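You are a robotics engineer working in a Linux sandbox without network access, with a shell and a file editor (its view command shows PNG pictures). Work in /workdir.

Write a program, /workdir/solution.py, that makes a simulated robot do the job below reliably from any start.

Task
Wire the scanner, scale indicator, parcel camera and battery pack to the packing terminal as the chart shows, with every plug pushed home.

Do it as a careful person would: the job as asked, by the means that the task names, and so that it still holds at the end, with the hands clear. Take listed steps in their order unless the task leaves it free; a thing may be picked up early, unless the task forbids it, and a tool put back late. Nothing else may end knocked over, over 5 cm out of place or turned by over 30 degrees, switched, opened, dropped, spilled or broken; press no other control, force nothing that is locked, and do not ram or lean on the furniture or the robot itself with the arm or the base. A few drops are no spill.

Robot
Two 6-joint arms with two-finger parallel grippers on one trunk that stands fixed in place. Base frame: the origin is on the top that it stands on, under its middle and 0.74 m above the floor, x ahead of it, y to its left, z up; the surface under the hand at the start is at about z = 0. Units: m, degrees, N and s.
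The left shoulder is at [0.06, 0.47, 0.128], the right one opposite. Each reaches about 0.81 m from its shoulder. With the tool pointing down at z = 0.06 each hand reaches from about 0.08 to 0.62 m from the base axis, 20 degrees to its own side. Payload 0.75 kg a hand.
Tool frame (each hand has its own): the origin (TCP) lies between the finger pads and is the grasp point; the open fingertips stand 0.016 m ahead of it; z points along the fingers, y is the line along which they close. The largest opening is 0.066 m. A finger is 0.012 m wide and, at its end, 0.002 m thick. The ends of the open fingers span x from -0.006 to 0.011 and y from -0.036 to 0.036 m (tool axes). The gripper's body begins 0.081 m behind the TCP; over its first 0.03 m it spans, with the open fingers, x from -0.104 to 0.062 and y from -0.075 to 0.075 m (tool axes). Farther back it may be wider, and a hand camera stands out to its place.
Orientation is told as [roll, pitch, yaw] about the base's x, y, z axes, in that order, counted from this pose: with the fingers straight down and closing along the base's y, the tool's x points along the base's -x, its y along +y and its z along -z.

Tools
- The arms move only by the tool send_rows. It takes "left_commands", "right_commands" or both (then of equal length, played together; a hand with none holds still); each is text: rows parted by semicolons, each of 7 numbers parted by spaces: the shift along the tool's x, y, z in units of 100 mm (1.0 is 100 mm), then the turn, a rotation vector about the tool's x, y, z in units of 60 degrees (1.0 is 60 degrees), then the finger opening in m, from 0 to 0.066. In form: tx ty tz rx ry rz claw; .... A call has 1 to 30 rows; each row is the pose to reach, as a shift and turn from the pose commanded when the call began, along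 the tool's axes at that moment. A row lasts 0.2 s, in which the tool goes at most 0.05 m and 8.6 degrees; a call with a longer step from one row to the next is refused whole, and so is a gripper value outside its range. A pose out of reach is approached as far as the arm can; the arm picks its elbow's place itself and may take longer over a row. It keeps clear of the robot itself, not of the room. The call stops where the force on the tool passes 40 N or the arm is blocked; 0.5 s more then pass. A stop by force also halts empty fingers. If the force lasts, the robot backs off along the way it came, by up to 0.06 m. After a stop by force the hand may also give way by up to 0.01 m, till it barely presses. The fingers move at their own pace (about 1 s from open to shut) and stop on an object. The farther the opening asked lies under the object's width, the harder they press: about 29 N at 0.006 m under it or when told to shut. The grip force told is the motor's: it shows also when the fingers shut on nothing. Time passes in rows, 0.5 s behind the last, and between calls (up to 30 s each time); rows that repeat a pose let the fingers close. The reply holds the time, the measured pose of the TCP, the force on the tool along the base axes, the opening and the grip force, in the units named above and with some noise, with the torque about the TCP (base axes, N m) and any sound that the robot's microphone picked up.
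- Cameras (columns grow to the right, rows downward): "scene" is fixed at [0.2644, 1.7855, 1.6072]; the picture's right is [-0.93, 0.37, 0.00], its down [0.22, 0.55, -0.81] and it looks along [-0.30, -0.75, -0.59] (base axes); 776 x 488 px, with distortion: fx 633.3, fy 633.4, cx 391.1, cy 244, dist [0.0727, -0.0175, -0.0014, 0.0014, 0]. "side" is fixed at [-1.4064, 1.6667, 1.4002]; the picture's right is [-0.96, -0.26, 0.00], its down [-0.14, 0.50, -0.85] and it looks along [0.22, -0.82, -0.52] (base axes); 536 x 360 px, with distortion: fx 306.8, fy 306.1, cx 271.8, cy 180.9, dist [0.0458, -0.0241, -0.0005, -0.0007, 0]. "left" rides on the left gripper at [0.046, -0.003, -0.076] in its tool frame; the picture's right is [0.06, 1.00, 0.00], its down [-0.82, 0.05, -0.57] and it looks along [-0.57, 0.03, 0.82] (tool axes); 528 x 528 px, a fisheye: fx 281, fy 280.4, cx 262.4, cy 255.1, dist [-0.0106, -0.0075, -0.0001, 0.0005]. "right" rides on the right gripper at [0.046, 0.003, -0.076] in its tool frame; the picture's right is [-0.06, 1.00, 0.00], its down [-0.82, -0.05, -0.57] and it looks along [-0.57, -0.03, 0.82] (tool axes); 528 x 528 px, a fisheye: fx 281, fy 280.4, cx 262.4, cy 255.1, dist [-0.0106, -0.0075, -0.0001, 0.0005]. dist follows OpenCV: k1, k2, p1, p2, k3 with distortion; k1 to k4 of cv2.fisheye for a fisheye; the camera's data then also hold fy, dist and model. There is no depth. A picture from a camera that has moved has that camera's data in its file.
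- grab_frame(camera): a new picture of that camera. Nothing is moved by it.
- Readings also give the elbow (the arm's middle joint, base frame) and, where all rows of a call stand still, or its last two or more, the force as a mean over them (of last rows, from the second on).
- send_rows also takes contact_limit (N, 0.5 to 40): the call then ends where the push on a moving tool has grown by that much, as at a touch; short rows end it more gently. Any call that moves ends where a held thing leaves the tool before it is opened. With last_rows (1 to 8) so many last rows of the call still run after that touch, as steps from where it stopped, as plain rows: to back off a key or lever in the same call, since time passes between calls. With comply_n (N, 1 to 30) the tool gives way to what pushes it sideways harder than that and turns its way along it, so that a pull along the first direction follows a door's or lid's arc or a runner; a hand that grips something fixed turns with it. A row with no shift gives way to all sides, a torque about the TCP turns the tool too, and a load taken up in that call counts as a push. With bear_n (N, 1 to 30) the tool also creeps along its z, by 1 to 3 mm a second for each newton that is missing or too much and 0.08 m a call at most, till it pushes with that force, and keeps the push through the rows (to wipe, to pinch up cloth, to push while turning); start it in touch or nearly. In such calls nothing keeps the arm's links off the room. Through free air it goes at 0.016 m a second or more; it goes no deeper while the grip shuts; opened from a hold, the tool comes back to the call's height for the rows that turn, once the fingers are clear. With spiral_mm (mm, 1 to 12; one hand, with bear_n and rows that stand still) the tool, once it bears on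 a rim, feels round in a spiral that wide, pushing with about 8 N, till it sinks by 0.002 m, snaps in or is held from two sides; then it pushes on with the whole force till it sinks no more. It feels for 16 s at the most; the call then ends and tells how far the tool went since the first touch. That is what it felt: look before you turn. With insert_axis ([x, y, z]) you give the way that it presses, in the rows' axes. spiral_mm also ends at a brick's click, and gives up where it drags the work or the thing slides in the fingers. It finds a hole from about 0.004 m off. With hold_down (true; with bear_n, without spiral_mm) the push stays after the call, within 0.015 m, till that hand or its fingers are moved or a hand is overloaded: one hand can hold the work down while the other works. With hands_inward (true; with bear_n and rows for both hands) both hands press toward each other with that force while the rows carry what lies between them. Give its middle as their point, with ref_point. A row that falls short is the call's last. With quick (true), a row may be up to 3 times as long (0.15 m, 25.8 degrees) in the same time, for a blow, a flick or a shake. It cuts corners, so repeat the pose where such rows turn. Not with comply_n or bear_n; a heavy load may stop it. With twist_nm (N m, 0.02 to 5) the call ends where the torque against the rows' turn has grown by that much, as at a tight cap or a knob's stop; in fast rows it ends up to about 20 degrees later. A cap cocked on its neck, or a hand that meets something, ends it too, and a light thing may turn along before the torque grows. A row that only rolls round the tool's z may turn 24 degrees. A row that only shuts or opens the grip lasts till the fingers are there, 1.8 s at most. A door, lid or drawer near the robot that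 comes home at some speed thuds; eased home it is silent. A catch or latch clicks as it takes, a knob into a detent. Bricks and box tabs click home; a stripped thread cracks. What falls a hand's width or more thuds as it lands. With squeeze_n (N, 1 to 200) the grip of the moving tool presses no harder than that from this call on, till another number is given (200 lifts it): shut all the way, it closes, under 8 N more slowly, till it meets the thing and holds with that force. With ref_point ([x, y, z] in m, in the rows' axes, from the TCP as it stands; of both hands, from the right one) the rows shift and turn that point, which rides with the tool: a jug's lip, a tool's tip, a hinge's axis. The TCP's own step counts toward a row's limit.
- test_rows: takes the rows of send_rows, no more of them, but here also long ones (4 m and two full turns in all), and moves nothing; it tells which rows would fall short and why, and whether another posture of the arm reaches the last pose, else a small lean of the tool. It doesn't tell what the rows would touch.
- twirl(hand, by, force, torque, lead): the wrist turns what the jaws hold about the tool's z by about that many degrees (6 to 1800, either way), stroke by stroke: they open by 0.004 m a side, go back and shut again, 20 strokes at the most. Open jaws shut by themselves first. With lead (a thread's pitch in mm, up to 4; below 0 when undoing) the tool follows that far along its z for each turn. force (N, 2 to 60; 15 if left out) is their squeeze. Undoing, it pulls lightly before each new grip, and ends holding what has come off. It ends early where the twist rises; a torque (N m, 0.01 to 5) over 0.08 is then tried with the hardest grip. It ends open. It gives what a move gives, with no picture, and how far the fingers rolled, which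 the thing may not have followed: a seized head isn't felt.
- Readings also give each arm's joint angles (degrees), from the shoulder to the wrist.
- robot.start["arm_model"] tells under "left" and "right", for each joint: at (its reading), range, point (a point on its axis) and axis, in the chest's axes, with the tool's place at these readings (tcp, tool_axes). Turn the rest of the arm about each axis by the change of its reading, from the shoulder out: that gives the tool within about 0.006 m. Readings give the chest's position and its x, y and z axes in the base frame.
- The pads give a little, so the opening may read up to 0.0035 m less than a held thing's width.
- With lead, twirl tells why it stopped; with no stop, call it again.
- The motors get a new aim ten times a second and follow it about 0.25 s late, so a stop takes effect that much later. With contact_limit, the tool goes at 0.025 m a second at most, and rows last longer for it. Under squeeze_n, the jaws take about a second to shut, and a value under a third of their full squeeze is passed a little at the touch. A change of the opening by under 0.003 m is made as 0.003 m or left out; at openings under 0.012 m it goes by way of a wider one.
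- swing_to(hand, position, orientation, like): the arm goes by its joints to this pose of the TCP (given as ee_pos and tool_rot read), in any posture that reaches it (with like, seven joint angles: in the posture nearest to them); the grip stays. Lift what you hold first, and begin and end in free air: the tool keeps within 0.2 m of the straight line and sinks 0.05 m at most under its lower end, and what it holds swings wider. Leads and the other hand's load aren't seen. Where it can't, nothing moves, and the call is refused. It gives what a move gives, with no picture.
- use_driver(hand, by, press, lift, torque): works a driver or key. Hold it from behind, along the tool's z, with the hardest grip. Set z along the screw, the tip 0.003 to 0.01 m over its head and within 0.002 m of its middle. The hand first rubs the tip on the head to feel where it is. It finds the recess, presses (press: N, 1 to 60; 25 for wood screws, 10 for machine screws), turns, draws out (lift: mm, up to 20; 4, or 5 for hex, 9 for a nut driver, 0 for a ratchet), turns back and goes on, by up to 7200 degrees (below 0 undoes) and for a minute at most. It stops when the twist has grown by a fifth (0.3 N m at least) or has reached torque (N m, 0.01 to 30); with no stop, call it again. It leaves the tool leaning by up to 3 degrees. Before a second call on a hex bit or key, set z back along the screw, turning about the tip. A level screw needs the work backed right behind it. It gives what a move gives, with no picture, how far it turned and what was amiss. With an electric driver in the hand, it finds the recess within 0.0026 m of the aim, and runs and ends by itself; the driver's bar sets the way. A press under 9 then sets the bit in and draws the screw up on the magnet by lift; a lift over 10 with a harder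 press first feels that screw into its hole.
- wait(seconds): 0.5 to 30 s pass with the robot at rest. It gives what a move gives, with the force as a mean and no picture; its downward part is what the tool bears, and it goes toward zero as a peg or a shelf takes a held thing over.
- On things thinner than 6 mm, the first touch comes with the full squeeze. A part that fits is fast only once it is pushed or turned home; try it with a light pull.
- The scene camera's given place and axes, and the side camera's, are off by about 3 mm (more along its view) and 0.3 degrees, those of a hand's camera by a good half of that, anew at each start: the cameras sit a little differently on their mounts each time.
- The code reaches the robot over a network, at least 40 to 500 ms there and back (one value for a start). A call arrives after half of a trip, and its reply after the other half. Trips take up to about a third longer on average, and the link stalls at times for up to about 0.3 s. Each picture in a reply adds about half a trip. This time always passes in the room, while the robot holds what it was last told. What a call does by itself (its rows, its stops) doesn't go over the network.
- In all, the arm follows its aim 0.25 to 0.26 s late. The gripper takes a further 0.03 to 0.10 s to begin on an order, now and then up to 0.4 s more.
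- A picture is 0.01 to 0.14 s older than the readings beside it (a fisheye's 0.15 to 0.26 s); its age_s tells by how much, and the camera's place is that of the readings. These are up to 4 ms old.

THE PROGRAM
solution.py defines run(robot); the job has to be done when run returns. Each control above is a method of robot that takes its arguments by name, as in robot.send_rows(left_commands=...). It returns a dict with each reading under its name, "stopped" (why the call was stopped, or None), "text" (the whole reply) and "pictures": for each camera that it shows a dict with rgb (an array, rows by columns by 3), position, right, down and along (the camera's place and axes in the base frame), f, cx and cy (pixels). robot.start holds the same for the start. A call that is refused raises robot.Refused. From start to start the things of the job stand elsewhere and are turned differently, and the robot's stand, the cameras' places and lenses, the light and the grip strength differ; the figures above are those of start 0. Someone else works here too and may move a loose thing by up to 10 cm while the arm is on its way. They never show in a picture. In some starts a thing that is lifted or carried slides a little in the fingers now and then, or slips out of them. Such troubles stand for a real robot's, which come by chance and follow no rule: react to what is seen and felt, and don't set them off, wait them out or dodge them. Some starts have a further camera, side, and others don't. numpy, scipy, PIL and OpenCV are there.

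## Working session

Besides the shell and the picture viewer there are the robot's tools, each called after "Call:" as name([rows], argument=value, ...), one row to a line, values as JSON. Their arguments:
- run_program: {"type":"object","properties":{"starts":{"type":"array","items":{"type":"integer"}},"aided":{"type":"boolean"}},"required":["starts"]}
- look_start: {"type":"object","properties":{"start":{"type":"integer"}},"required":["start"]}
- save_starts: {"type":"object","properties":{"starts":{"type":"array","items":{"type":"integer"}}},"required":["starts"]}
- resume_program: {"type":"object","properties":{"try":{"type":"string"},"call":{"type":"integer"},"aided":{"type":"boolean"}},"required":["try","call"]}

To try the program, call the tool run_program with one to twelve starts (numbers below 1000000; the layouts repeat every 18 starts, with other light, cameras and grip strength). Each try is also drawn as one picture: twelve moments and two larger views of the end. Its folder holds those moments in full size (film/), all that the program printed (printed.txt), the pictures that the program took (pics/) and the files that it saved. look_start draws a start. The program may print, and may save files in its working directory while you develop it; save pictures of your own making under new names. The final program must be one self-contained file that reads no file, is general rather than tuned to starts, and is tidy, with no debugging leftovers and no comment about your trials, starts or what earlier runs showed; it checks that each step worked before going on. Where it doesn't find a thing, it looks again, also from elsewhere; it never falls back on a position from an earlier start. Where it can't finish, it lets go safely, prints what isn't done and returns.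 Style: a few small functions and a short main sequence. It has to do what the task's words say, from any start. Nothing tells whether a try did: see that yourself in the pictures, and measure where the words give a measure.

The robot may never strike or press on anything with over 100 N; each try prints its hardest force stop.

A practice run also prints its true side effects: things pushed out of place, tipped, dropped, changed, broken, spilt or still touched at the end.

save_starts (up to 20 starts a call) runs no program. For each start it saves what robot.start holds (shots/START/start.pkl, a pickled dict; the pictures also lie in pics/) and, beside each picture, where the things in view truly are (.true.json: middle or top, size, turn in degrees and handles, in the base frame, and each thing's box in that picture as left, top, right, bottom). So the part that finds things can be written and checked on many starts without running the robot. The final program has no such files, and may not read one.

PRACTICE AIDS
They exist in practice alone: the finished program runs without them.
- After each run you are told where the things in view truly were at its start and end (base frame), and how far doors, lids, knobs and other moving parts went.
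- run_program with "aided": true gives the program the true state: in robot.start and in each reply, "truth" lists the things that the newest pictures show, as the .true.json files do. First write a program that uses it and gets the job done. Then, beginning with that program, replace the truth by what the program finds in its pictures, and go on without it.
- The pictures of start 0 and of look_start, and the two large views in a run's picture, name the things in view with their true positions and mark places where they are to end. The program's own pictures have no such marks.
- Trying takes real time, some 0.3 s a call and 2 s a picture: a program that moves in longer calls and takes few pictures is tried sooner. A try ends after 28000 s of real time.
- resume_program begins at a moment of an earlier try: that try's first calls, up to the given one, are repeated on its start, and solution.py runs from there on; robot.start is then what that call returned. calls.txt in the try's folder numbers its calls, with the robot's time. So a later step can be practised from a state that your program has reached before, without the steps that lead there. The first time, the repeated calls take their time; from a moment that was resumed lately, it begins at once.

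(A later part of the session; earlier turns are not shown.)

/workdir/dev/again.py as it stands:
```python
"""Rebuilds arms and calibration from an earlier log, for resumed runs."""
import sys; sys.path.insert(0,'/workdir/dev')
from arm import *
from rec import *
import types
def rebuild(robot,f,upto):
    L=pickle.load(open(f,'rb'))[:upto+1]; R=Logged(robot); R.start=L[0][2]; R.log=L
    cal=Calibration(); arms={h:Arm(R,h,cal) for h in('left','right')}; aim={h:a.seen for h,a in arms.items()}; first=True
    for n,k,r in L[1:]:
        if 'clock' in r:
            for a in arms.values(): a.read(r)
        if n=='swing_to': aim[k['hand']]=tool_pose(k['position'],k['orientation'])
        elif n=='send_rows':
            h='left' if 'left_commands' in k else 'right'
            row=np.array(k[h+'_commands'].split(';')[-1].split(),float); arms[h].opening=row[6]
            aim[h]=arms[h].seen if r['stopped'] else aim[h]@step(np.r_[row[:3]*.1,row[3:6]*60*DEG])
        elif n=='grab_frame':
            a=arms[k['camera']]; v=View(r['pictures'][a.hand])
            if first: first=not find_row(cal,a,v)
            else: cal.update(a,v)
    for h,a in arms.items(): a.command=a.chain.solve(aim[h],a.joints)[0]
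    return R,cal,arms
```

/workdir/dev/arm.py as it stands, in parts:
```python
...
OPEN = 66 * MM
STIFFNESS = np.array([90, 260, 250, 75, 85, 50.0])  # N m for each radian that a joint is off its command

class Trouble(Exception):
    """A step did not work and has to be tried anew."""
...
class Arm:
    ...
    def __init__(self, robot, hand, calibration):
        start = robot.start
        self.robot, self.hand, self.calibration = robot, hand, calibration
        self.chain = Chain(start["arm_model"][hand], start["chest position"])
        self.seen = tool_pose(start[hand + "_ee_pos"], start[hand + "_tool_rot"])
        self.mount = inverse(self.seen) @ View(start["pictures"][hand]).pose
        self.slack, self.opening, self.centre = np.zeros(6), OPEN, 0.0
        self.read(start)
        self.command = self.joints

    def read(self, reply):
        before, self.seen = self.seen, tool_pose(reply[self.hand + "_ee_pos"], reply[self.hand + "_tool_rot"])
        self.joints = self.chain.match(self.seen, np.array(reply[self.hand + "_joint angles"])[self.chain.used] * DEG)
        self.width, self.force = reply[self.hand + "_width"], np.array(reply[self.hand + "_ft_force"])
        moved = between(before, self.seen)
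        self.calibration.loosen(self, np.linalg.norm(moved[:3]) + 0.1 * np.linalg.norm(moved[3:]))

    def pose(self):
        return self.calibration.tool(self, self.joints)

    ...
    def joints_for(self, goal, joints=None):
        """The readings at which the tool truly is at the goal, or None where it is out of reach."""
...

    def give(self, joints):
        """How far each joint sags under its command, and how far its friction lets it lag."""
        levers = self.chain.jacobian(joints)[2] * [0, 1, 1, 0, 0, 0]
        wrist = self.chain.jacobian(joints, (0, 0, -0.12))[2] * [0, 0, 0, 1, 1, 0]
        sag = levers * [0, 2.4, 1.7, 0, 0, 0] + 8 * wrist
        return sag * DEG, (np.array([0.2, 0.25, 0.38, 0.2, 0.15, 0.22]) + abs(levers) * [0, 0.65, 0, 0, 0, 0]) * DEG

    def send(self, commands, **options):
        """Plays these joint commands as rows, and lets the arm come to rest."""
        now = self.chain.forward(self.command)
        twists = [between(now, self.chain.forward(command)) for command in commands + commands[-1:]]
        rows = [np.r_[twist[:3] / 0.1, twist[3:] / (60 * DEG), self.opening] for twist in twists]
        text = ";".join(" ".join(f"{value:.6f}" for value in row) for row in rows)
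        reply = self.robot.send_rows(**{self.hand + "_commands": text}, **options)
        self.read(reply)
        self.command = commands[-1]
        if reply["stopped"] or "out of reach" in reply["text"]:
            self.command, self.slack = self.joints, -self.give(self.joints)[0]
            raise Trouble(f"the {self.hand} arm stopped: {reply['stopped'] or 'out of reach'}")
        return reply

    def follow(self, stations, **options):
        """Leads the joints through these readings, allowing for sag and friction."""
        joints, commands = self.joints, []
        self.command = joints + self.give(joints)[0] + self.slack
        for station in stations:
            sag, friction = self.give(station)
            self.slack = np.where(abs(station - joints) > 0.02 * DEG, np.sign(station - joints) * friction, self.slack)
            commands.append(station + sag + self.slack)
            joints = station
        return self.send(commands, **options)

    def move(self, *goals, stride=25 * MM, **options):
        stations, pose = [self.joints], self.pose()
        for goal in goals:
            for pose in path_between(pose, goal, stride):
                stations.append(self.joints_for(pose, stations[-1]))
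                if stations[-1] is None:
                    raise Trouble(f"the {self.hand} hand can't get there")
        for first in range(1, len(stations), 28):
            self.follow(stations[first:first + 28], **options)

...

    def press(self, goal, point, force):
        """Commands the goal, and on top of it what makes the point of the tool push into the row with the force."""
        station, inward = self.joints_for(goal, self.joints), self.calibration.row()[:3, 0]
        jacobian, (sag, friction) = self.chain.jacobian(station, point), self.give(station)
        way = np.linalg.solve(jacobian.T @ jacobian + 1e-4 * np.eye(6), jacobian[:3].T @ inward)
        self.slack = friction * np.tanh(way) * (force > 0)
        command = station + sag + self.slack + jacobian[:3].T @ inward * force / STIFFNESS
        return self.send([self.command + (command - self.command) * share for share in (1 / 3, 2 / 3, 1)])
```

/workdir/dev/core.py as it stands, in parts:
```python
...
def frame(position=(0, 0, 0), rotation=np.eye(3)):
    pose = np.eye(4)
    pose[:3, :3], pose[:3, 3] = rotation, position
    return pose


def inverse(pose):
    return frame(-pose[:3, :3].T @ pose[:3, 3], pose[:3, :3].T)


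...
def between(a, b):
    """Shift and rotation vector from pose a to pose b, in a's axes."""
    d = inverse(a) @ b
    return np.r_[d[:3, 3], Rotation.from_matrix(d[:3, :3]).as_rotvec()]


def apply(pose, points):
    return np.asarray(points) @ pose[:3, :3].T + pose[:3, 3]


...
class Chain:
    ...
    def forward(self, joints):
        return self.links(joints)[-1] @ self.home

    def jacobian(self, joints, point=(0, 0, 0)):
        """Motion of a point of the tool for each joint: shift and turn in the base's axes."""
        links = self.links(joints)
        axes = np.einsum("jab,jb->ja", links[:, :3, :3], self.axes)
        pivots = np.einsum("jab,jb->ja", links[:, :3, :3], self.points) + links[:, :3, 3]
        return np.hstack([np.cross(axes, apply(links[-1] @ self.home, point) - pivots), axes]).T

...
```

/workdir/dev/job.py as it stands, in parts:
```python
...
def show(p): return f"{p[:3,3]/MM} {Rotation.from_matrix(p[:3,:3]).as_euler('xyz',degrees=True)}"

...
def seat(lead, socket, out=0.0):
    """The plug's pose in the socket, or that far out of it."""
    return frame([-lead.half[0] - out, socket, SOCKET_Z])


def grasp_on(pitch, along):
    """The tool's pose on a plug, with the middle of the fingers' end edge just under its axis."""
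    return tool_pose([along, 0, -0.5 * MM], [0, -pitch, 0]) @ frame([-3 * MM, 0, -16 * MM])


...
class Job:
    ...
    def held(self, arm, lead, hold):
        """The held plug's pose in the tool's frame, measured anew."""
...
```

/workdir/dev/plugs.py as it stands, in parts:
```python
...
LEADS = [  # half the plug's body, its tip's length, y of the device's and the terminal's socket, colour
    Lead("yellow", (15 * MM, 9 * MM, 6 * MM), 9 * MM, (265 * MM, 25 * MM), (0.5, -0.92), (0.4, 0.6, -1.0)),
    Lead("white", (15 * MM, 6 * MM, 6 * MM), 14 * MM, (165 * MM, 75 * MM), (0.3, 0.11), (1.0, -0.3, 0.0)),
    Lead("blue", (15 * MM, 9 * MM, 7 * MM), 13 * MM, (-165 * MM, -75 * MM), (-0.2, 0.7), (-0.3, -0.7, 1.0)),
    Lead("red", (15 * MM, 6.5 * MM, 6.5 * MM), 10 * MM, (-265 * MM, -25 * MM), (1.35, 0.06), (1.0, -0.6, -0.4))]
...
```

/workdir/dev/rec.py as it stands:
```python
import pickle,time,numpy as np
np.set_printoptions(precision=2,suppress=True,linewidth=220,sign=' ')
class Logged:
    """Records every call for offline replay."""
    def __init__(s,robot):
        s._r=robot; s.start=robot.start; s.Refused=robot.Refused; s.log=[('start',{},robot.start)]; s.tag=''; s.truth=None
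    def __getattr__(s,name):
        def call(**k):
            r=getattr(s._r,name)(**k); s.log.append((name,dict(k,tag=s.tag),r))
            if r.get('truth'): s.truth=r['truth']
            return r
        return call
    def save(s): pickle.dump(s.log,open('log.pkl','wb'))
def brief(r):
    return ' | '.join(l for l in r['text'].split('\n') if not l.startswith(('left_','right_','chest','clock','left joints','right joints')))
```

```bash
cd /workdir; python3 - <<'E'
import re
s=open('dev/arm.py').read()
a=s.index('    def give(self'); 
new='''    def give(self, joints):
        """How far each joint sags under its command, and how far its friction lets it lag."""
        levers = self.chain.jacobian(joints)[2] * [0, 1, 1, 0, 0, 0]
        wrist = self.chain.jacobian(joints, (0, 0, -0.12))[2] * [0, 0, 0, 1, 1, 0]
        sag = levers * [0, 2.2, 1.7, 0, 0, 0] + 8 * wrist
        return sag * DEG + self.bias, (np.array([0.2, 0.25, 0.38, 0.1, 0.08, 0.15]) + abs(levers) * [0, 0.75, 0, 0, 0, 0]) * DEG

    def send(self, commands, **options):
        """Plays these joint commands as rows, and lets the arm come to rest."""
        now = self.chain.forward(self.command)
        twists = [between(now, self.chain.forward(command)) for command in commands + commands[-1:]]
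        rows = [np.r_[twist[:3] / 0.1, twist[3:] / (60 * DEG), self.opening] for twist in twists]
        text = ";".join(" ".join(f"{value:.7f}" for value in row) for row in rows)
        reply = self.robot.send_rows(**{self.hand + "_commands": text}, **options)
        self.read(reply)
        self.command = commands[-1]
        if reply["stopped"] or "out of reach" in reply["text"]:
            self.command = self.joints
            raise Trouble(f"the {self.hand} arm stopped: {reply['stopped'] or 'out of reach'}")
        return reply

    def follow(self, stations, **options):
        """Leads the joints through these readings, allowing for sag and friction."""
        joints, commands = self.joints, []
        for station in stations:
            sag, friction = self.give(station)
            self.slack = np.clip(self.slack + 8 * (station - joints), -friction, friction)
            commands.append(station + sag + self.slack)
            joints = station
        reply = self.send(commands, **options)
        self.bias += np.clip(0.4 * (joints - self.joints), -0.2 * DEG, 0.2 * DEG)
        return reply

'''
b=s.index('    def move(self')
s=s[:a]+new+s[b:]
s=s.replace("self.slack, self.opening, self.centre = np.zeros(6), OPEN, 0.0","self.slack, self.bias, self.opening, self.centre = np.zeros(6), np.zeros(6), OPEN, 0.0")
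a=s.index('    def press(self')
s=s[:a]+'''    def press(self, goal, point, force, rows=3):
        """Commands the goal, and on top of it what makes the point of the tool push into the row with the force."""
        station, inward = self.joints_for(goal, self.joints), self.calibration.row()[:3, 0]
        jacobian, (sag, friction) = self.chain.jacobian(station, point), self.give(station)
        way = self.joints_for(frame([2 * MM, 0, 0]) @ goal, station) - self.joints
        self.slack = np.clip(8 * way, -friction, friction) * (force > 0)
        command = station + sag + self.slack + jacobian[:3].T @ inward * force / STIFFNESS
        return self.send([self.command + (command - self.command) * (i + 1) / rows for i in range(rows)])
'''
open('dev/arm.py','w').write(s)
E
cat > solution.py <<'E'
import sys; sys.path.insert(0,'/workdir/dev')
from again import *
from job import *
def run(robot):
    R,cal,arms=rebuild(robot,'/workdir/runs/008_start0/log.pkl',142); a=arms['left']
    lead=LEADS[0]; socket=.025
    q0=a.joints; c0=a.command; p0=a.seen
    def out(t): print(t,'c',(a.command-c0)/DEG,'q',(a.joints-q0)/DEG,'p',(a.seen-p0)[:3,3]/MM,a.force,flush=True)
    try:
        for n in (1,)*8+(8,)*5: a.send([a.command]*n); out(f'zero{n}')
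        hold=Job.held(None,a,lead,inverse(grasp_on(25,1*MM))); tip=apply(hold,[lead.half[0]+lead.tip,0,0])
        def at(depth): return seat(lead,socket,lead.tip-depth)@inverse(hold)
        def err(): return (apply(a.pose(),tip)-[0,socket,SOCKET_Z])/MM
        for trial in range(14):
            a.move(at(-9*MM),stride=4*MM); e0=err()
            if trial%4==0: hold=Job.held(None,a,lead,hold); tip=apply(hold,[lead.half[0]+lead.tip,0,0])
            a.move(at(-2*MM),stride=2*MM); e1=err()
            print('trial',trial,e0,e1,a.bias/DEG)
            for k in range(8):
                d=err()[0]*MM
                if k==0: a.press(at(1*MM),tip,1e-3,2)
                else: a.press(at(max(d,0)+.5*MM),tip,3,2)
                print('    ',k,err(),a.force,flush=True)
                if err()[0]>2: break
            a.press(at(err()[0]*MM),tip,0,2)
    finally: R.save()
E
```

```text
(no output)
```

Call:
resume_program(try="008_start0", call=142, aided=true)

```text
start 0: the program ran to its end; ended at 367 s after 150 calls; force stops 0; side effects: yellow lead b is still touched; picture: runs/010_start0/film.png
truly, at the start (base frame, m): yellow lead middle [0.276, 0.386, 0.003]; yellow plug middle [0.395, 0.37, 0.006], turned -119.0 degrees; yellow plug middle [0.353, 0.295, 0.006], turned -119.0 degrees; white lead middle [0.219, 0.161, 0.003]; white plug middle [0.33, 0.21, 0.006], turned -87.0 degrees; white plug middle [0.335, 0.124, 0.006], turned -87.0 degrees; blue lead middle [0.193, 0.053, 0.003]; blue plug middle [0.314, 0.041, 0.007], turned -116.0 degrees; blue plug middle [0.276, -0.036, 0.007], turned -116.0 degrees; red lead middle [0.211, -0.229, 0.003]; red plug middle [0.277, -0.129, 0.007], turned -55.0 degrees; red plug middle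 [0.327, -0.2, 0.007], turned -55.0 degrees; wiring chart middle [0.633, 0.001, 0.165], turned -88.0 degrees; short divider strip middle [0.33, -0.35, 0.033], turned -90.0 degrees; short divider strip middle [0.374, -0.35, 0.033], turned -90.0 degrees; long divider strip middle [0.286, -0.35, 0.033], turned -90.0 degrees
truly, at the end (base frame, m): yellow lead middle [0.309, 0.216, 0.02]; yellow plug middle [0.407, 0.335, 0.032], turned -89.0 degrees; yellow plug middle [0.4, 0.094, 0.032], turned -90.0 degrees; white lead middle [0.298, 0.188, 0.015]; white plug middle [0.41, 0.235, 0.032], turned -90.0 degrees; white plug middle [0.41, 0.145, 0.032], turned -90.0 degrees; blue lead middle [0.193, 0.053, 0.003]; blue plug middle [0.314, 0.041, 0.007], turned -116.0 degrees; blue plug middle [0.276, -0.036, 0.007], turned -116.0 degrees; red lead middle [0.211, -0.229, 0.003]; red plug middle [0.277, -0.129, 0.007], turned -55.0 degrees; red plug middle [0.327, -0.2, 0.007], turned -55.0 degrees; long divider strip middle [0.286, -0.35, 0.033], turned -90.0 degrees; short divider strip middle [0.33, -0.35, 0.033], turned -90.0 degrees; long divider strip middle [0.242, -0.35, 0.033], turned -90.0 degrees; short divider strip middle [0.374, -0.35, 0.033], turned -90.0 degrees
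  -0.03 -0.02]
     0 [ 0.5   0.02  0.19] [-7.1  8.  -0.3]
     1 [ 1.82 -0.28  0.22] [-4.1 -0.3  1.4]
     2 [ 1.92 -0.27  0.22] [-9.4  8.4  0.6]
     3 [ 1.92 -0.23  0.33] [-8.   7.4  0.6]
     4 [ 2.1  -0.28  0.33] [-10.5   9.6   0.2]
trial 9 [-8.36  0.93 -1.  ] [-2.47 -0.04  0.42] [-0.09  0.07 -0.15  0.21  0.04 -0.18]
     0 [ 0.33  0.35  0.25] [-6.9  8.2  0.6]
     1 [ 1.39  0.33  0.43] [-8.   9.3  0.8]
     2 [ 1.6   0.32  0.43] [-8.5  5.6  0.3]
     3 [ 1.69  0.23  0.43] [-7.8  6.7  0.8]
     4 [ 1.9   0.22  0.44] [-9.   8.7  0.1]
     5 [ 1.9   0.36  0.44] [-9.3  5.7  1.5]
     6 [ 2.34  0.22  0.48] [-8.1  6.6  2.6]
trial 10 [-8.66 -0.58 -1.86] [-1.73  0.25  0.4 ] [-0.01 -0.03 -0.05  0.03  0.04  0.06]
     0 [ 0.38 -0.07  0.03] [-5.9  8.9  1.2]
     1 [ 1.62 -0.6   0.25] [-7.6  6.6  2.7]
     2 [ 1.84 -0.49  0.3 ] [-9.2  9.1  0.9]
     3 [ 1.95 -0.49  0.32] [-9.2  8.2  1.4]
     4 [ 1.95 -0.49  0.32] [-8.8  8.8  1.5]
     5 [ 1.95 -0.44  0.22] [-8.7  8.3  1.9]
     6 [ 1.94 -0.44  0.23] [-8.2  7.1  2.9]
     7 [ 2.05 -0.44  0.23] [-4.6  0.5  4.5]
trial 11 [-9.12  0.67 -0.67] [-3.05 -0.35  1.95] [-0.08  0.07 -0.12  0.09 -0.03 -0.03]
     0 [ 0.52 -1.54  0.23] [-3.8  3.3  3.5]
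     1 [ 0.72 -1.1   0.22] [-9.5  7.6  2. ]
     2 [ 0.71 -1.1   0.23] [-9.1  7.5  0.6]
     3 [ 0.81 -1.1   0.23] [-8.3  6.4  0. ]
     4 [ 0.81 -1.11  0.23] [-8.6  7.1  1.6]
     5 [ 0.79 -1.11  0.23] [-7.6  5.9  2.4]
     6 [ 0.76 -1.1   0.19] [-7.9  5.   1.7]
     7 [ 0.76 -1.06  0.19] [-8.6  5.6  2.1]
  held [ 0.34  1.51 -1.91] [  0.07 -23.94  -0.08] 0.97 plug [-32.78  25.86  30.02] [ 0.1  -0.05 -0.24] 7 0.0169
trial 12 [-8.98  0.53 -1.78] [-2.11  0.18  1.3 ] [-0.03  0.13 -0.27  0.07  0.13  0.07]
     0 [ 0.59 -0.67  0.36] [-5.9  8.5  0. ]
     1 [ 1.4  -0.64  0.42] [-8.2  7.7  3.7]
     2 [ 1.39 -0.65  0.33] [-8.4  7.4  2.3]
     3 [ 1.38 -0.66  0.34] [-9.3  8.5  3.6]
     4 [ 1.37 -0.66  0.35] [-8.1  7.   4.1]
     5 [ 1.36 -0.66  0.36] [-8.   6.5  3.9]
     6 [ 1.35 -0.63  0.36] [-7.9  6.8  4.7]
     7 [ 1.34 -0.63  0.37] [-8.3  7.1  4.1]
trial 13 [-7.05  0.35  0.23] [-2.14 -1.03  0.77] [ 0.04  0.1  -0.15  0.03  0.16 -0.01]
     0 [ 0.54 -0.41  0.4 ] [-5.9  7.9  0.6]
     1 [ 1.21 -0.28  0.5 ] [-8.6  8.7  0.4]
     2 [ 1.7  -0.49  0.51] [-9.6  9.9  0.3]
     3 [ 1.67 -0.45  0.51] [-9.3  8.5  2.2]
     4 [ 1.64 -0.49  0.48] [-9.3  8.4  1.2]
     5 [ 1.65 -0.46  0.48] [-8.4  7.7  1.9]
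     6 [ 1.92 -0.53  0.47] [-9.5  7.6  1. ]
     7 [ 1.91 -0.52  0.48] [-8.5  7.2  2. ]
```

```bash
cd /workdir; cat runs/010_start0/printed.txt | cut -c1-200
```

```text
zero1 c [ 0.  0.  0.  0.  0.  0.] q [-0.05  0.02 -0.06 -0.05 -0.13 -0.05] p [ 0.7 -0.4  0.3] [-4.   3.9 -0.2]
zero1 c [ 0.  0.  0.  0.  0.  0.] q [-0.07  0.   -0.03 -0.04 -0.2  -0.06] p [ 0.8 -0.4  0.3] [-3.8  5.4  1.2]
zero1 c [ 0.  0.  0.  0.  0.  0.] q [-0.06 -0.   -0.01 -0.1  -0.22 -0.02] p [ 0.8 -0.4  0.3] [-2.3  4.6  2.3]
zero1 c [ 0.  0.  0.  0.  0.  0.] q [-0.06  0.01 -0.04 -0.1  -0.22 -0.03] p [ 0.9 -0.5  0.3] [-2.1  4.   1.1]
zero1 c [ 0.  0.  0.  0.  0.  0.] q [-0.07  0.03 -0.06 -0.11 -0.21 -0.03] p [ 1.  -0.5  0.3] [-3.5  4.4  0.9]
zero1 c [ 0.  0.  0.  0.  0.  0.] q [-0.08  0.04 -0.07 -0.11 -0.22 -0.04] p [ 1.1 -0.5  0.2] [-2.8  3.4  1.5]
zero1 c [ 0.  0.  0.  0.  0.  0.] q [-0.08  0.04 -0.07 -0.11 -0.22 -0.04] p [ 1.1 -0.5  0.2] [-2.5  2.6  0.8]
zero1 c [ 0.  0.  0.  0.  0.  0.] q [-0.09  0.06 -0.09 -0.11 -0.21 -0.05] p [ 1.2 -0.5  0.2] [-2.9  4.6  0.2]
zero8 c [ 0.  0.  0.  0.  0.  0.] q [-0.06  0.13 -0.17 -0.1  -0.22 -0.03] p [ 1.2 -1.   0. ] [-2.3  3.4  1.7]
zero8 c [ 0.  0.  0.  0.  0.  0.] q [-0.07  0.15 -0.18 -0.11 -0.23 -0.03] p [ 1.3 -1.  -0.1] [-2.4  2.1  1.5]
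zero8 c [ 0.  0.  0.  0.  0.  0.] q [-0.07  0.19 -0.22 -0.13 -0.18 -0.02] p [ 1.4 -1.  -0.2] [-1.6  2.3  1.4]
zero8 c [ 0.  0.  0.  0.  0.  0.] q [-0.08  0.21 -0.24 -0.13 -0.18 -0.03] p [ 1.5 -1.  -0.3] [-0.9  2.4  0.8]
zero8 c [ 0.  0.  0.  0.  0.  0.] q [-0.09  0.22 -0.25 -0.13 -0.18 -0.03] p [ 1.6 -1.  -0.3] [-1.8  2.6  1.6]
  held [ 0.27  1.48 -1.82] [  0.13 -24.08  -0.03] 0.97 plug [-38.08  21.04  33.36] [-0.1  -0.76 -0.35] 7 0.0169
  held [ 0.39  1.48 -1.86] [  0.09 -23.98  -0.03] 0.96 plug [-33.33  24.34  33.11] [-0.2  -0.16  0.13] 6 0.0169
trial 0 [-9.27 -0.39  0.94] [-1.87  0.47  0.81] [-0.    0.12 -0.08  0.01  0.06 -0.15]
     0 [ 0.56 -0.07  0.45] [-7.2  9.6  1.1]
     1 [ 1.44 -0.47  0.44] [-8.9  9.   1.4]
     2 [ 1.64 -0.43  0.45] [-9.4  9.5  0.4]
     3 [ 1.74 -0.42  0.45] [-9.7  8.7  1.4]
     4 [ 1.84 -0.47  0.45] [-9.5  8.9  2.3]
     5 [ 1.94 -0.59  0.44] [-8.6  8.3  2.6]
     6 [ 2.04 -0.58  0.45] [-9.9  9.4  2.2]
trial 1 [-8.17 -0.24 -1.59] [-1.8  -0.66  1.78] [ 0.05  0.08 -0.02 -0.06  0.07  0.08]
     0 [ 0.7  -0.38  0.36] [-6.1  7.9  1.1]
     1 [ 1.45 -0.3   0.51] [-9.5  9.3  0.8]
     2 [ 1.55 -0.31  0.51] [-8.7  8.4  0.8]
     3 [ 1.75 -0.41  0.51] [-9.2  8.1  1.1]
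     4 [ 1.85 -0.42  0.5 ] [-9.9  8.4  0.7]
     5 [ 1.94 -0.43  0.5 ] [-9.2  8.1  1.2]
     6 [ 1.94 -0.43  0.5 ] [-9.3  7.6  0.9]
     7 [ 1.9  -0.37  0.47] [-8.5  7.3  1.8]
trial 2 [-8.61  0.27 -1.86] [-2.98 -0.57  0.88] [-0.02  0.02 -0.01  0.05  0.04  0.03]
     0 [ 0.4  -0.39  0.43] [-6.5  7.5  1.6]
     1 [ 1.69 -0.48  0.51] [-4.   0.1  1.9]
     2 [ 1.82 -0.48  0.45] [-7.2  6.9  2.2]
     3 [ 1.91 -0.57  0.45] [-6.7  7.3  2. ]
     4 [ 2.01 -0.57  0.45] [-7.2  6.5  2.1]
trial 3 [-8.51  0.7  -1.36] [-2.88 -1.65  1.48] [-0.11 -0.08  0.16  0.12 -0.17 -0.09]
     0 [ 0.41  0.56  0.53] [-7.6  7.4  0.6]
     1 [ 1.51  0.51  0.36] [-8.4  8.9  1.4]
     2 [ 2.02  0.48  0.35] [-9.9 10.5  1.4]
  held [ 0.38  1.49 -1.92] [  0.19 -23.94  -0.1 ] 0.97 plug [-32.26  25.66  30.69] [-0.23 -0.01 -0.34] 7 0.0169
trial 4 [-7.94  0.17 -0.97] [-2.81  0.39  0.37] [-0.04 -0.04  0.05  0.05 -0.04  0.04]
     0 [ 0.14 -0.62  0.17] [-7.   8.6 -0.5]
     1 [ 1.19 -0.57  0.22] [-4.3  2.3  0.2]
     2 [ 1.2  -0.59  0.24] [-4.7  2.5  2.4]
     3 [ 1.21 -0.6   0.25] [-6.2  1.8  2.3]
     4 [ 1.22 -0.61  0.26] [-5.9  4.3  2.5]
     5 [ 1.23 -0.61  0.27] [-5.2  1.9  1.9]
     6 [ 1.23 -0.62  0.18] [-5.2  1.7  2.2]
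     7 [ 1.27 -0.64  0.22] [-4.8  3.   2.5]
trial 5 [-8.16  0.01 -1.63] [-2.07 -0.21  0.95] [ 0.03 -0.05  0.01 -0.04  0.12  0.21]
     0 [-0.05  0.9   0.32] [-7.1  8.5  0.1]
     1 [ 1.27  0.88  0.46] [-6.4  4.7  0.2]
     2 [ 1.7   0.79  0.42] [-7.7  5.4  1.6]
     3 [ 2.01  0.83  0.22] [-8.2  8.2  2.7]
trial 6 [-8.07  0.97 -0.62] [-2.97 -0.83  0.98] [-0.07 -0.08  0.04  0.19 -0.   -0.1 ]
     0 [ 0.15  0.08  0.24] [-6.6  7.9  0.9]
     1 [ 0.77  0.53  0.54] [-6.8  7.   0.4]
     2 [ 0.96  0.54  0.55] [-7.5  6.7  0.7]
     3 [ 1.26  0.44  0.56] [-9.7  8.1  0.5]
     4 [ 1.46  0.41  0.36] [-8.   5.8  1.8]
     5 [ 1.77  0.42  0.46] [-5.5  4.2  2.3]
     6 [ 2.01  0.37  0.41] [-6.4  3.7  2.1]
trial 7 [-9.15  1.5  -0.58] [-2.96  0.29  2.11] [-0.02  0.11 -0.11  0.01 -0.02  0.01]
     0 [ 0.35 -0.36  0.55] [-6.4  7.9  1.2]
     1 [ 1.49 -0.39  0.38] [-7.4  6.1  1. ]
     2 [ 1.93 -0.43  0.42] [-6.8  5.   2.2]
     3 [ 2.03 -0.43  0.32] [-6.9  5.1  2.8]
  held [ 0.32  1.47 -1.85] [  0.13 -23.99  -0.1 ] 0.97 plug [-32.3   24.14  31.2 ] [ 0.19  0.24 -0.06] 6 0.0169
trial 8 [-8.26 -0.9  -0.65] [-2.9  -0.64  0.93] [-0.09  0.06 -0.05  0.1  -0.03 -0.02]
     0 [ 0.5   0.02  0.19] [-7.1  8.  -0.3]
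     1 [ 1.82 -0.28  0.22] [-4.1 -0.3  1.4]
     2 [ 1.92 -0.27  0.22] [-9.4  8.4  0.6]
     3 [ 1.92 -0.23  0.33] [-8.   7.4  0.6]
     4 [ 2.1  -0.28  0.33] [-10.5   9.6   0.2]
trial 9 [-8.36  0.93 -1.  ] [-2.47 -0.04  0.42] [-0.09  0.07 -0.15  0.21  0.04 -0.18]
     0 [ 0.33  0.35  0.25] [-6.9  8.2  0.6]
     1 [ 1.39  0.33  0.43] [-8.   9.3  0.8]
     2 [ 1.6   0.32  0.43] [-8.5  5.6  0.3]
     3 [ 1.69  0.23  0.43] [-7.8  6.7  0.8]
     4 [ 1.9   0.22  0.44] [-9.   8.7  0.1]
     5 [ 1.9   0.36  0.44] [-9.3  5.7  1.5]
     6 [ 2.34  0.22  0.48] [-8.1  6.6  2.6]
trial 10 [-8.66 -0.58 -1.86] [-1.73  0.25  0.4 ] [-0.01 -0.03 -0.05  0.03  0.04  0.06]
     0 [ 0.38 -0.07  0.03] [-5.9  8.9  1.2]
     1 [ 1.62 -0.6   0.25] [-7.6  6.6  2.7]
     2 [ 1.84 -0.49  0.3 ] [-9.2  9.1  0.9]
     3 [ 1.95 -0.49  0.32] [-9.2  8.2  1.4]
     4 [ 1.95 -0.49  0.32] [-8.8  8.8  1.5]
     5 [ 1.95 -0.44  0.22] [-8.7  8.3  1.9]
     6 [ 1.94 -0.44  0.23] [-8.2  7.1  2.9]
     7 [ 2.05 -0.44  0.23] [-4.6  0.5  4.5]
trial 11 [-9.12  0.67 -0.67] [-3.05 -0.35  1.95] [-0.08  0.07 -0.12  0.09 -0.03 -0.03]
     0 [ 0.52 -1.54  0.23] [-3.8  3.3  3.5]
     1 [ 0.72 -1.1   0.22] [-9.5  7.6  2. ]
     2 [ 0.71 -1.1   0.23] [-9.1  7.5  0.6]
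     3 [ 0.81 -1.1   0.23] [-8.3  6.4  0. ]
     4 [ 0.81 -1.11  0.23] [-8.6  7.1  1.6]
     5 [ 0.79 -1.11  0.23] [-7.6  5.9  2.4]
     6 [ 0.76 -1.1   0.19] [-7.9  5.   1.7]
     7 [ 0.76 -1.06  0.19] [-8.6  5.6  2.1]
  held [ 0.34  1.51 -1.91] [  0.07 -23.94  -0.08] 0.97 plug [-32.78  25.86  30.02] [ 0.1  -0.05 -0.24] 7 0.0169
trial 12 [-8.98  0.53 -1.78] [-2.11  0.18  1.3 ] [-0.03  0.13 -0.27  0.07  0.13  0.07]
     0 [ 0.59 -0.67  0.36] [-5.9  8.5  0. ]
     1 [ 1.4  -0.64  0.42] [-8.2  7.7  3.7]
     2 [ 1.39 -0.65  0.33] [-8.4  7.4  2.3]
     3 [ 1.38 -0.66  0.34] [-9.3  8.5  3.6]
     4 [ 1.37 -0.66  0.35] [-8.1  7.   4.1]
     5 [ 1.36 -0.66  0.36] [-8.   6.5  3.9]
     6 [ 1.35 -0.63  0.36] [-7.9  6.8  4.7]
     7 [ 1.34 -0.63  0.37] [-8.3  7.1  4.1]
trial 13 [-7.05  0.35  0.23] [-2.14 -1.03  0.77] [ 0.04  0.1  -0.15  0.03  0.16 -0.01]
     0 [ 0.54 -0.41  0.4 ] [-5.9  7.9  0.6]
     1 [ 1.21 -0.28  0.5 ] [-8.6  8.7  0.4]
     2 [ 1.7  -0.49  0.51] [-9.6  9.9  0.3]
     3 [ 1.67 -0.45  0.51] [-9.3  8.5  2.2]
     4 [ 1.64 -0.49  0.48] [-9.3  8.4  1.2]
     5 [ 1.65 -0.46  0.48] [-8.4  7.7  1.9]
     6 [ 1.92 -0.53  0.47] [-9.5  7.6  1. ]
     7 [ 1.91 -0.52  0.48] [-8.5  7.2  2. ]
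```

```bash
cd /workdir; cat > solution.py <<'E'
import sys; sys.path.insert(0,'/workdir/dev')
from again import *
from job import *
def run(robot):
    R,cal,arms=rebuild(robot,'/workdir/runs/008_start0/log.pkl',174); a=arms['left']
    def out(t,c):
        d=between(a.seen,a.chain.forward(c))
        print(t,'lag',(c-a.joints)/DEG,'%.1f mm %.1f deg'%(np.linalg.norm(d[:3])/MM,np.linalg.norm(d[3:])/DEG),a.pose()[:3,3]/MM,a.force,flush=True)
    try:
        out('start',a.command); c0=a.command
        for name,way in (('J1',np.array([-.2,0,.03,0,0,0])),('J1J4',np.array([-.2,0,.03,-.2,0,0]))):
            c=a.command
            try:
                for i in range(16):
                    c=c+way*DEG; a.send([c]); out(name,c)
            except Trouble as t: print(t); out('stop',c)
            a.send([a.command+(c0-a.command)*(i+1)/6 for i in range(6)]); out('back',c0)
    finally: R.save()
E
```

```text
(no output)
```

Call:
resume_program(try="008_start0", call=174, aided=true)

```text
start 0: the program ran to its end; ended at 221 s after 8 calls; force stops 0; side effects: yellow lead b is still touched; picture: runs/011_start0/film.png
truly, at the start (base frame, m): yellow lead middle [0.276, 0.386, 0.003]; yellow plug middle [0.395, 0.37, 0.006], turned -119.0 degrees; yellow plug middle [0.353, 0.295, 0.006], turned -119.0 degrees; white lead middle [0.219, 0.161, 0.003]; white plug middle [0.33, 0.21, 0.006], turned -87.0 degrees; white plug middle [0.335, 0.124, 0.006], turned -87.0 degrees; blue lead middle [0.193, 0.053, 0.003]; blue plug middle [0.314, 0.041, 0.007], turned -116.0 degrees; blue plug middle [0.276, -0.036, 0.007], turned -116.0 degrees; red lead middle [0.211, -0.229, 0.003]; red plug middle [0.277, -0.129, 0.007], turned -55.0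 degrees; red plug middle [0.327, -0.2, 0.007], turned -55.0 degrees; wiring chart middle [0.633, 0.001, 0.165], turned -88.0 degrees; short divider strip middle [0.33, -0.35, 0.033], turned -90.0 degrees; short divider strip middle [0.374, -0.35, 0.033], turned -90.0 degrees; long divider strip middle [0.286, -0.35, 0.033], turned -90.0 degrees
truly, at the end (base frame, m): yellow lead middle [0.309, 0.215, 0.02]; yellow plug middle [0.407, 0.335, 0.032], turned -90.0 degrees; yellow plug middle [0.399, 0.092, 0.033], turned -90.0 degrees; white lead middle [0.298, 0.188, 0.015]; white plug middle [0.41, 0.235, 0.032], turned -90.0 degrees; white plug middle [0.41, 0.145, 0.032], turned -90.0 degrees; blue lead middle [0.193, 0.053, 0.003]; blue plug middle [0.314, 0.041, 0.007], turned -116.0 degrees; blue plug middle [0.276, -0.036, 0.007], turned -116.0 degrees; red lead middle [0.211, -0.229, 0.003]; red plug middle [0.277, -0.129, 0.007], turned -55.0 degrees; red plug middle [0.327, -0.2, 0.007], turned -55.0 degrees; long divider strip middle [0.286, -0.35, 0.033], turned -90.0 degrees; short divider strip middle [0.33, -0.35, 0.033], turned -90.0 degrees; long divider strip middle [0.242, -0.35, 0.033], turned -90.0 degrees; short divider strip middle [0.374, -0.35, 0.033], turned -90.0 degrees
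start lag [-7.   -0.83 -1.93 -3.38 -1.32  0.31] 73.0 mm 7.0 deg [-26.77  24.7   47.5 ] [-27.   0.   4.]
J1 lag [-7.18 -0.85 -1.95 -3.41 -1.2   0.22] 74.8 mm 7.1 deg [-26.77  24.61  47.1 ] [-28.4   2.6   3.7]
J1 lag [-7.38 -0.86 -1.92 -3.4  -1.19  0.22] 76.4 mm 7.2 deg [-26.77  24.61  47.  ] [-27.7  -0.5   4.6]
the left arm stopped: stopped in row 2 (left hand): the arm was blocked; the commanded pose is now the measured one
stop lag [-7.58 -0.99 -1.65 -3.79 -1.23  0.39] 78.8 mm 7.5 deg [-27.09  23.46  46.78] [ 0.5 -2.8 -0.6]
back lag [-6.97 -0.79 -1.99 -3.39 -1.21  0.33] 72.9 mm 7.1 deg [-26.66  24.7   47.59] [-28.9   4.7  -5.1]
J1J4 lag [-7.16 -0.8  -1.92 -3.63 -1.24  0.37] 74.9 mm 7.2 deg [-26.56  24.68  47.69] [-29.2   2.5  -4.3]
J1J4 lag [-7.35 -0.8  -1.87 -3.89 -1.26 -0.03] 77.0 mm 7.1 deg [-26.58  24.68  47.68] [-25.9   2.6  -2.4]
the left arm stopped: stopped in row 2 (left hand): the arm was blocked; the commanded pose is now the measured one
stop lag [-7.57 -0.99 -1.62 -4.41 -1.25 -0.  ] 80.3 mm 7.2 deg [-26.98  23.37  46.88] [ 0.3 -2.4 -0.7]
back lag [-6.95 -0.78 -2.   -3.4  -1.19  0.25] 72.8 mm 7.0 deg [-26.54  24.76  47.59] [-26.2   1.5  -2.4]
```

```bash
cd /workdir; cat runs/011_start0/printed.txt | cut -c1-200
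```

```text
start lag [-7.   -0.83 -1.93 -3.38 -1.32  0.31] 73.0 mm 7.0 deg [-26.77  24.7   47.5 ] [-27.   0.   4.]
J1 lag [-7.18 -0.85 -1.95 -3.41 -1.2   0.22] 74.8 mm 7.1 deg [-26.77  24.61  47.1 ] [-28.4   2.6   3.7]
J1 lag [-7.38 -0.86 -1.92 -3.4  -1.19  0.22] 76.4 mm 7.2 deg [-26.77  24.61  47.  ] [-27.7  -0.5   4.6]
the left arm stopped: stopped in row 2 (left hand): the arm was blocked; the commanded pose is now the measured one
stop lag [-7.58 -0.99 -1.65 -3.79 -1.23  0.39] 78.8 mm 7.5 deg [-27.09  23.46  46.78] [ 0.5 -2.8 -0.6]
back lag [-6.97 -0.79 -1.99 -3.39 -1.21  0.33] 72.9 mm 7.1 deg [-26.66  24.7   47.59] [-28.9   4.7  -5.1]
J1J4 lag [-7.16 -0.8  -1.92 -3.63 -1.24  0.37] 74.9 mm 7.2 deg [-26.56  24.68  47.69] [-29.2   2.5  -4.3]
J1J4 lag [-7.35 -0.8  -1.87 -3.89 -1.26 -0.03] 77.0 mm 7.1 deg [-26.58  24.68  47.68] [-25.9   2.6  -2.4]
the left arm stopped: stopped in row 2 (left hand): the arm was blocked; the commanded pose is now the measured one
stop lag [-7.57 -0.99 -1.62 -4.41 -1.25 -0.  ] 80.3 mm 7.2 deg [-26.98  23.37  46.88] [ 0.3 -2.4 -0.7]
back lag [-6.95 -0.78 -2.   -3.4  -1.19  0.25] 72.8 mm 7.0 deg [-26.54  24.76  47.59] [-26.2   1.5  -2.4]
```

```bash
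cd /workdir; python3 - <<'E'
s=open('dev/arm.py').read()
a=s.index('    def press(self')
s=s[:a]+'''    def press(self, goal, point, force):
        """Commands the goal, and on top of it what makes the point of the tool push into the row with the force."""
        station, row = self.joints_for(goal, self.joints), self.calibration.row()
        jacobian, (sag, friction) = self.chain.jacobian(station, point), self.give(station)
        way = self.joints_for(frame([2 * MM, 0, 0]) @ goal, station) - self.joints
        self.slack = np.clip(8 * way, -friction, friction) * (force > 0)
        ahead, aside = row[:3, :2].T @ jacobian[:3] / STIFFNESS
        lag = station + sag + self.slack + ahead * force - self.joints
        lag += aside * (np.clip(lag[0], -MOST_LAG, MOST_LAG) - lag[0]) / aside[0]
        return self.send([self.command + (self.joints + lag - self.command) * share for share in (1 / 3, 2 / 3, 1)])
'''
s=s.replace("STIFFNESS = np.array([90,","MOST_LAG = 7.0 * DEG  # the waist counts as blocked a little beyond this; a harder push has to slant\nSTIFFNESS = np.array([85,")
open('dev/arm.py','w').write(s)
E
cat > solution.py <<'E'
import sys; sys.path.insert(0,'/workdir/dev')
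from again import *
from job import *
def run(robot):
    R,cal,arms=rebuild(robot,'/workdir/runs/008_start0/log.pkl',200); a=arms['left']
    lead=LEADS[2]; socket=-.075
    try:
        hold=Job.held(None,a,lead,inverse(grasp_on(25,1*MM))); tip=apply(hold,[lead.half[0]+lead.tip,0,0])
        def at(depth): return seat(lead,socket,lead.tip-depth)@inverse(hold)
        def err(): return (apply(a.pose(),tip)-[0,socket,SOCKET_Z])/MM
        a.move(at(-9*MM),stride=4*MM); e0=err()
        a.move(at(-2*MM),stride=2*MM); e1=err()
        print(e0,e1)
        a.press(at(1*MM),tip,1e-3); print(err())
        for force in (3,6,9,12,15,18,20,22,24,26,28,30,32):
            r=a.press(at(max(err()[0]*MM,0)+.5*MM),tip,force)
            print(force,err(),show(a.pose()@hold),a.force,(a.command-a.joints)/DEG,brief(r),flush=True)
            if 'snap' in r['text'] or np.linalg.norm(a.force)>37: break
        hold=Job.held(None,a,lead,hold)
        a.press(a.pose(),tip,0)
        hold=Job.held(None,a,lead,hold)
    finally: R.save()
E
```

```text
(no output)
```

Call:
resume_program(try="008_start0", call=200, aided=true)

```text
start 0: the program ran to its end; ended at 254 s after 13 calls; force stops 0; side effects: blue lead a is still touched; picture: runs/012_start0/film.png
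truly, at the start (base frame, m): yellow lead middle [0.276, 0.386, 0.003]; yellow plug middle [0.395, 0.37, 0.006], turned -119.0 degrees; yellow plug middle [0.353, 0.295, 0.006], turned -119.0 degrees; white lead middle [0.219, 0.161, 0.003]; white plug middle [0.33, 0.21, 0.006], turned -87.0 degrees; white plug middle [0.335, 0.124, 0.006], turned -87.0 degrees; blue lead middle [0.193, 0.053, 0.003]; blue plug middle [0.314, 0.041, 0.007], turned -116.0 degrees; blue plug middle [0.276, -0.036, 0.007], turned -116.0 degrees; red lead middle [0.211, -0.229, 0.003]; red plug middle [0.277, -0.129, 0.007], turned -55.0 degrees; red plug middle [0.327, -0.2, 0.007], turned -55.0 degrees; wiring chart middle [0.633, 0.001, 0.165], turned -88.0 degrees; short divider strip middle [0.33, -0.35, 0.033], turned -90.0 degrees; short divider strip middle [0.374, -0.35, 0.033], turned -90.0 degrees; long divider strip middle [0.286, -0.35, 0.033], turned -90.0 degrees
truly, at the end (base frame, m): yellow lead middle [0.304, 0.233, 0.017]; yellow plug middle [0.407, 0.335, 0.032], turned -90.0 degrees; yellow plug middle [0.391, 0.098, 0.009], turned -124.0 degrees; white lead middle [0.298, 0.192, 0.014]; white plug middle [0.41, 0.235, 0.032], turned -90.0 degrees; white plug middle [0.41, 0.145, 0.032], turned -90.0 degrees; blue lead middle [0.268, 0.022, 0.01]; blue plug middle [0.409, -0.005, 0.032], turned -90.0 degrees; blue plug middle [0.293, -0.077, 0.007], turned -130.0 degrees; red lead middle [0.211, -0.229, 0.003]; red plug middle [0.277, -0.129, 0.007], turned -55.0 degrees; red plug middle [0.327, -0.2, 0.007], turned -55.0 degrees; long divider strip middle [0.286, -0.35, 0.033], turned -90.0 degrees; short divider strip middle [0.33, -0.35, 0.033], turned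 -90.0 degrees; long divider strip middle [0.242, -0.35, 0.033], turned -90.0 degrees; short divider strip middle [0.374, -0.35, 0.033], turned -90.0 degrees
  held [ 1.23  0.78 -1.31] [  0.41 -24.16  -0.11] 0.91 plug [-30.72 -75.06  31.81] [ 0.09 -0.28 -0.22] 0 0.0169
[-8.61  0.63 -2.46] [-2.14 -0.37  1.56]
[ 0.63 -0.06  0.26]
3 [ 2.61  0.7   0.34] [-25.39 -74.28  32.4 ] [ 0.01  0.12 -0.05] [-7.2  9.3 -0.1] [-0.98 -0.7  -0.88 -0.59 -0.4   0.15] 
6 [ 4.69  0.58  0.24] [-23.31 -74.4   32.3 ] [ 0.03  0.12 -0.05] [-11.3  11.4  -0.6] [-1.96 -0.79 -0.87 -1.16 -0.41  0.16] 
9 [ 7.74  0.91  0.24] [-20.26 -74.15  32.2 ] [-0.05 -0.07  0.12] [-15.6  14.5  -0.3] [-2.89 -0.82 -1.03 -1.33 -0.39 -0.09] 
12 [ 9.34  0.75  0.45] [-18.66 -74.28  32.49] [-0.16  0.09  0.06] [-14.3   6.4   1.5] [-3.93 -0.66 -1.39 -1.69 -0.42 -0.1 ] 
15 [ 11.77   1.22   0.38] [-16.23 -73.85  32.38] [-0.22  0.01  0.14] [-18.   11.7  -2.1] [-4.82 -0.66 -1.58 -2.19 -0.41 -0.18] 
18 [ 13.63   1.28   0.27] [-14.37 -73.75  32.29] [-0.16  0.03  0.06] [-24.6  15.8  -0.9] [-5.84 -0.64 -1.77 -2.37 -0.55 -0.13] heard: snap
  held [ 1.39  0.73 -1.29] [  0.3  -24.05  -0.1 ] 0.93 plug [-14.74 -74.58  32.38] [-0.16 -0.02  0.02] 15 0.0169
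  held [ 1.53  0.76 -1.47] [  0.3  -24.47  -0.01] 0.88 plug [-15.17 -75.29  32.62] [-0.14  0.31 -0.14] 8 0.0169
```

```bash
cd /workdir; cat runs/012_start0/printed.txt | cut -c1-220
```

```text
  held [ 1.23  0.78 -1.31] [  0.41 -24.16  -0.11] 0.91 plug [-30.72 -75.06  31.81] [ 0.09 -0.28 -0.22] 0 0.0169
[-8.61  0.63 -2.46] [-2.14 -0.37  1.56]
[ 0.63 -0.06  0.26]
3 [ 2.61  0.7   0.34] [-25.39 -74.28  32.4 ] [ 0.01  0.12 -0.05] [-7.2  9.3 -0.1] [-0.98 -0.7  -0.88 -0.59 -0.4   0.15] 
6 [ 4.69  0.58  0.24] [-23.31 -74.4   32.3 ] [ 0.03  0.12 -0.05] [-11.3  11.4  -0.6] [-1.96 -0.79 -0.87 -1.16 -0.41  0.16] 
9 [ 7.74  0.91  0.24] [-20.26 -74.15  32.2 ] [-0.05 -0.07  0.12] [-15.6  14.5  -0.3] [-2.89 -0.82 -1.03 -1.33 -0.39 -0.09] 
12 [ 9.34  0.75  0.45] [-18.66 -74.28  32.49] [-0.16  0.09  0.06] [-14.3   6.4   1.5] [-3.93 -0.66 -1.39 -1.69 -0.42 -0.1 ] 
15 [ 11.77   1.22   0.38] [-16.23 -73.85  32.38] [-0.22  0.01  0.14] [-18.   11.7  -2.1] [-4.82 -0.66 -1.58 -2.19 -0.41 -0.18] 
18 [ 13.63   1.28   0.27] [-14.37 -73.75  32.29] [-0.16  0.03  0.06] [-24.6  15.8  -0.9] [-5.84 -0.64 -1.77 -2.37 -0.55 -0.13] heard: snap
  held [ 1.39  0.73 -1.29] [  0.3  -24.05  -0.1 ] 0.93 plug [-14.74 -74.58  32.38] [-0.16 -0.02  0.02] 15 0.0169
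  held [ 1.53  0.76 -1.47] [  0.3  -24.47  -0.01] 0.88 plug [-15.17 -75.29  32.62] [-0.14  0.31 -0.14] 8 0.0169
```

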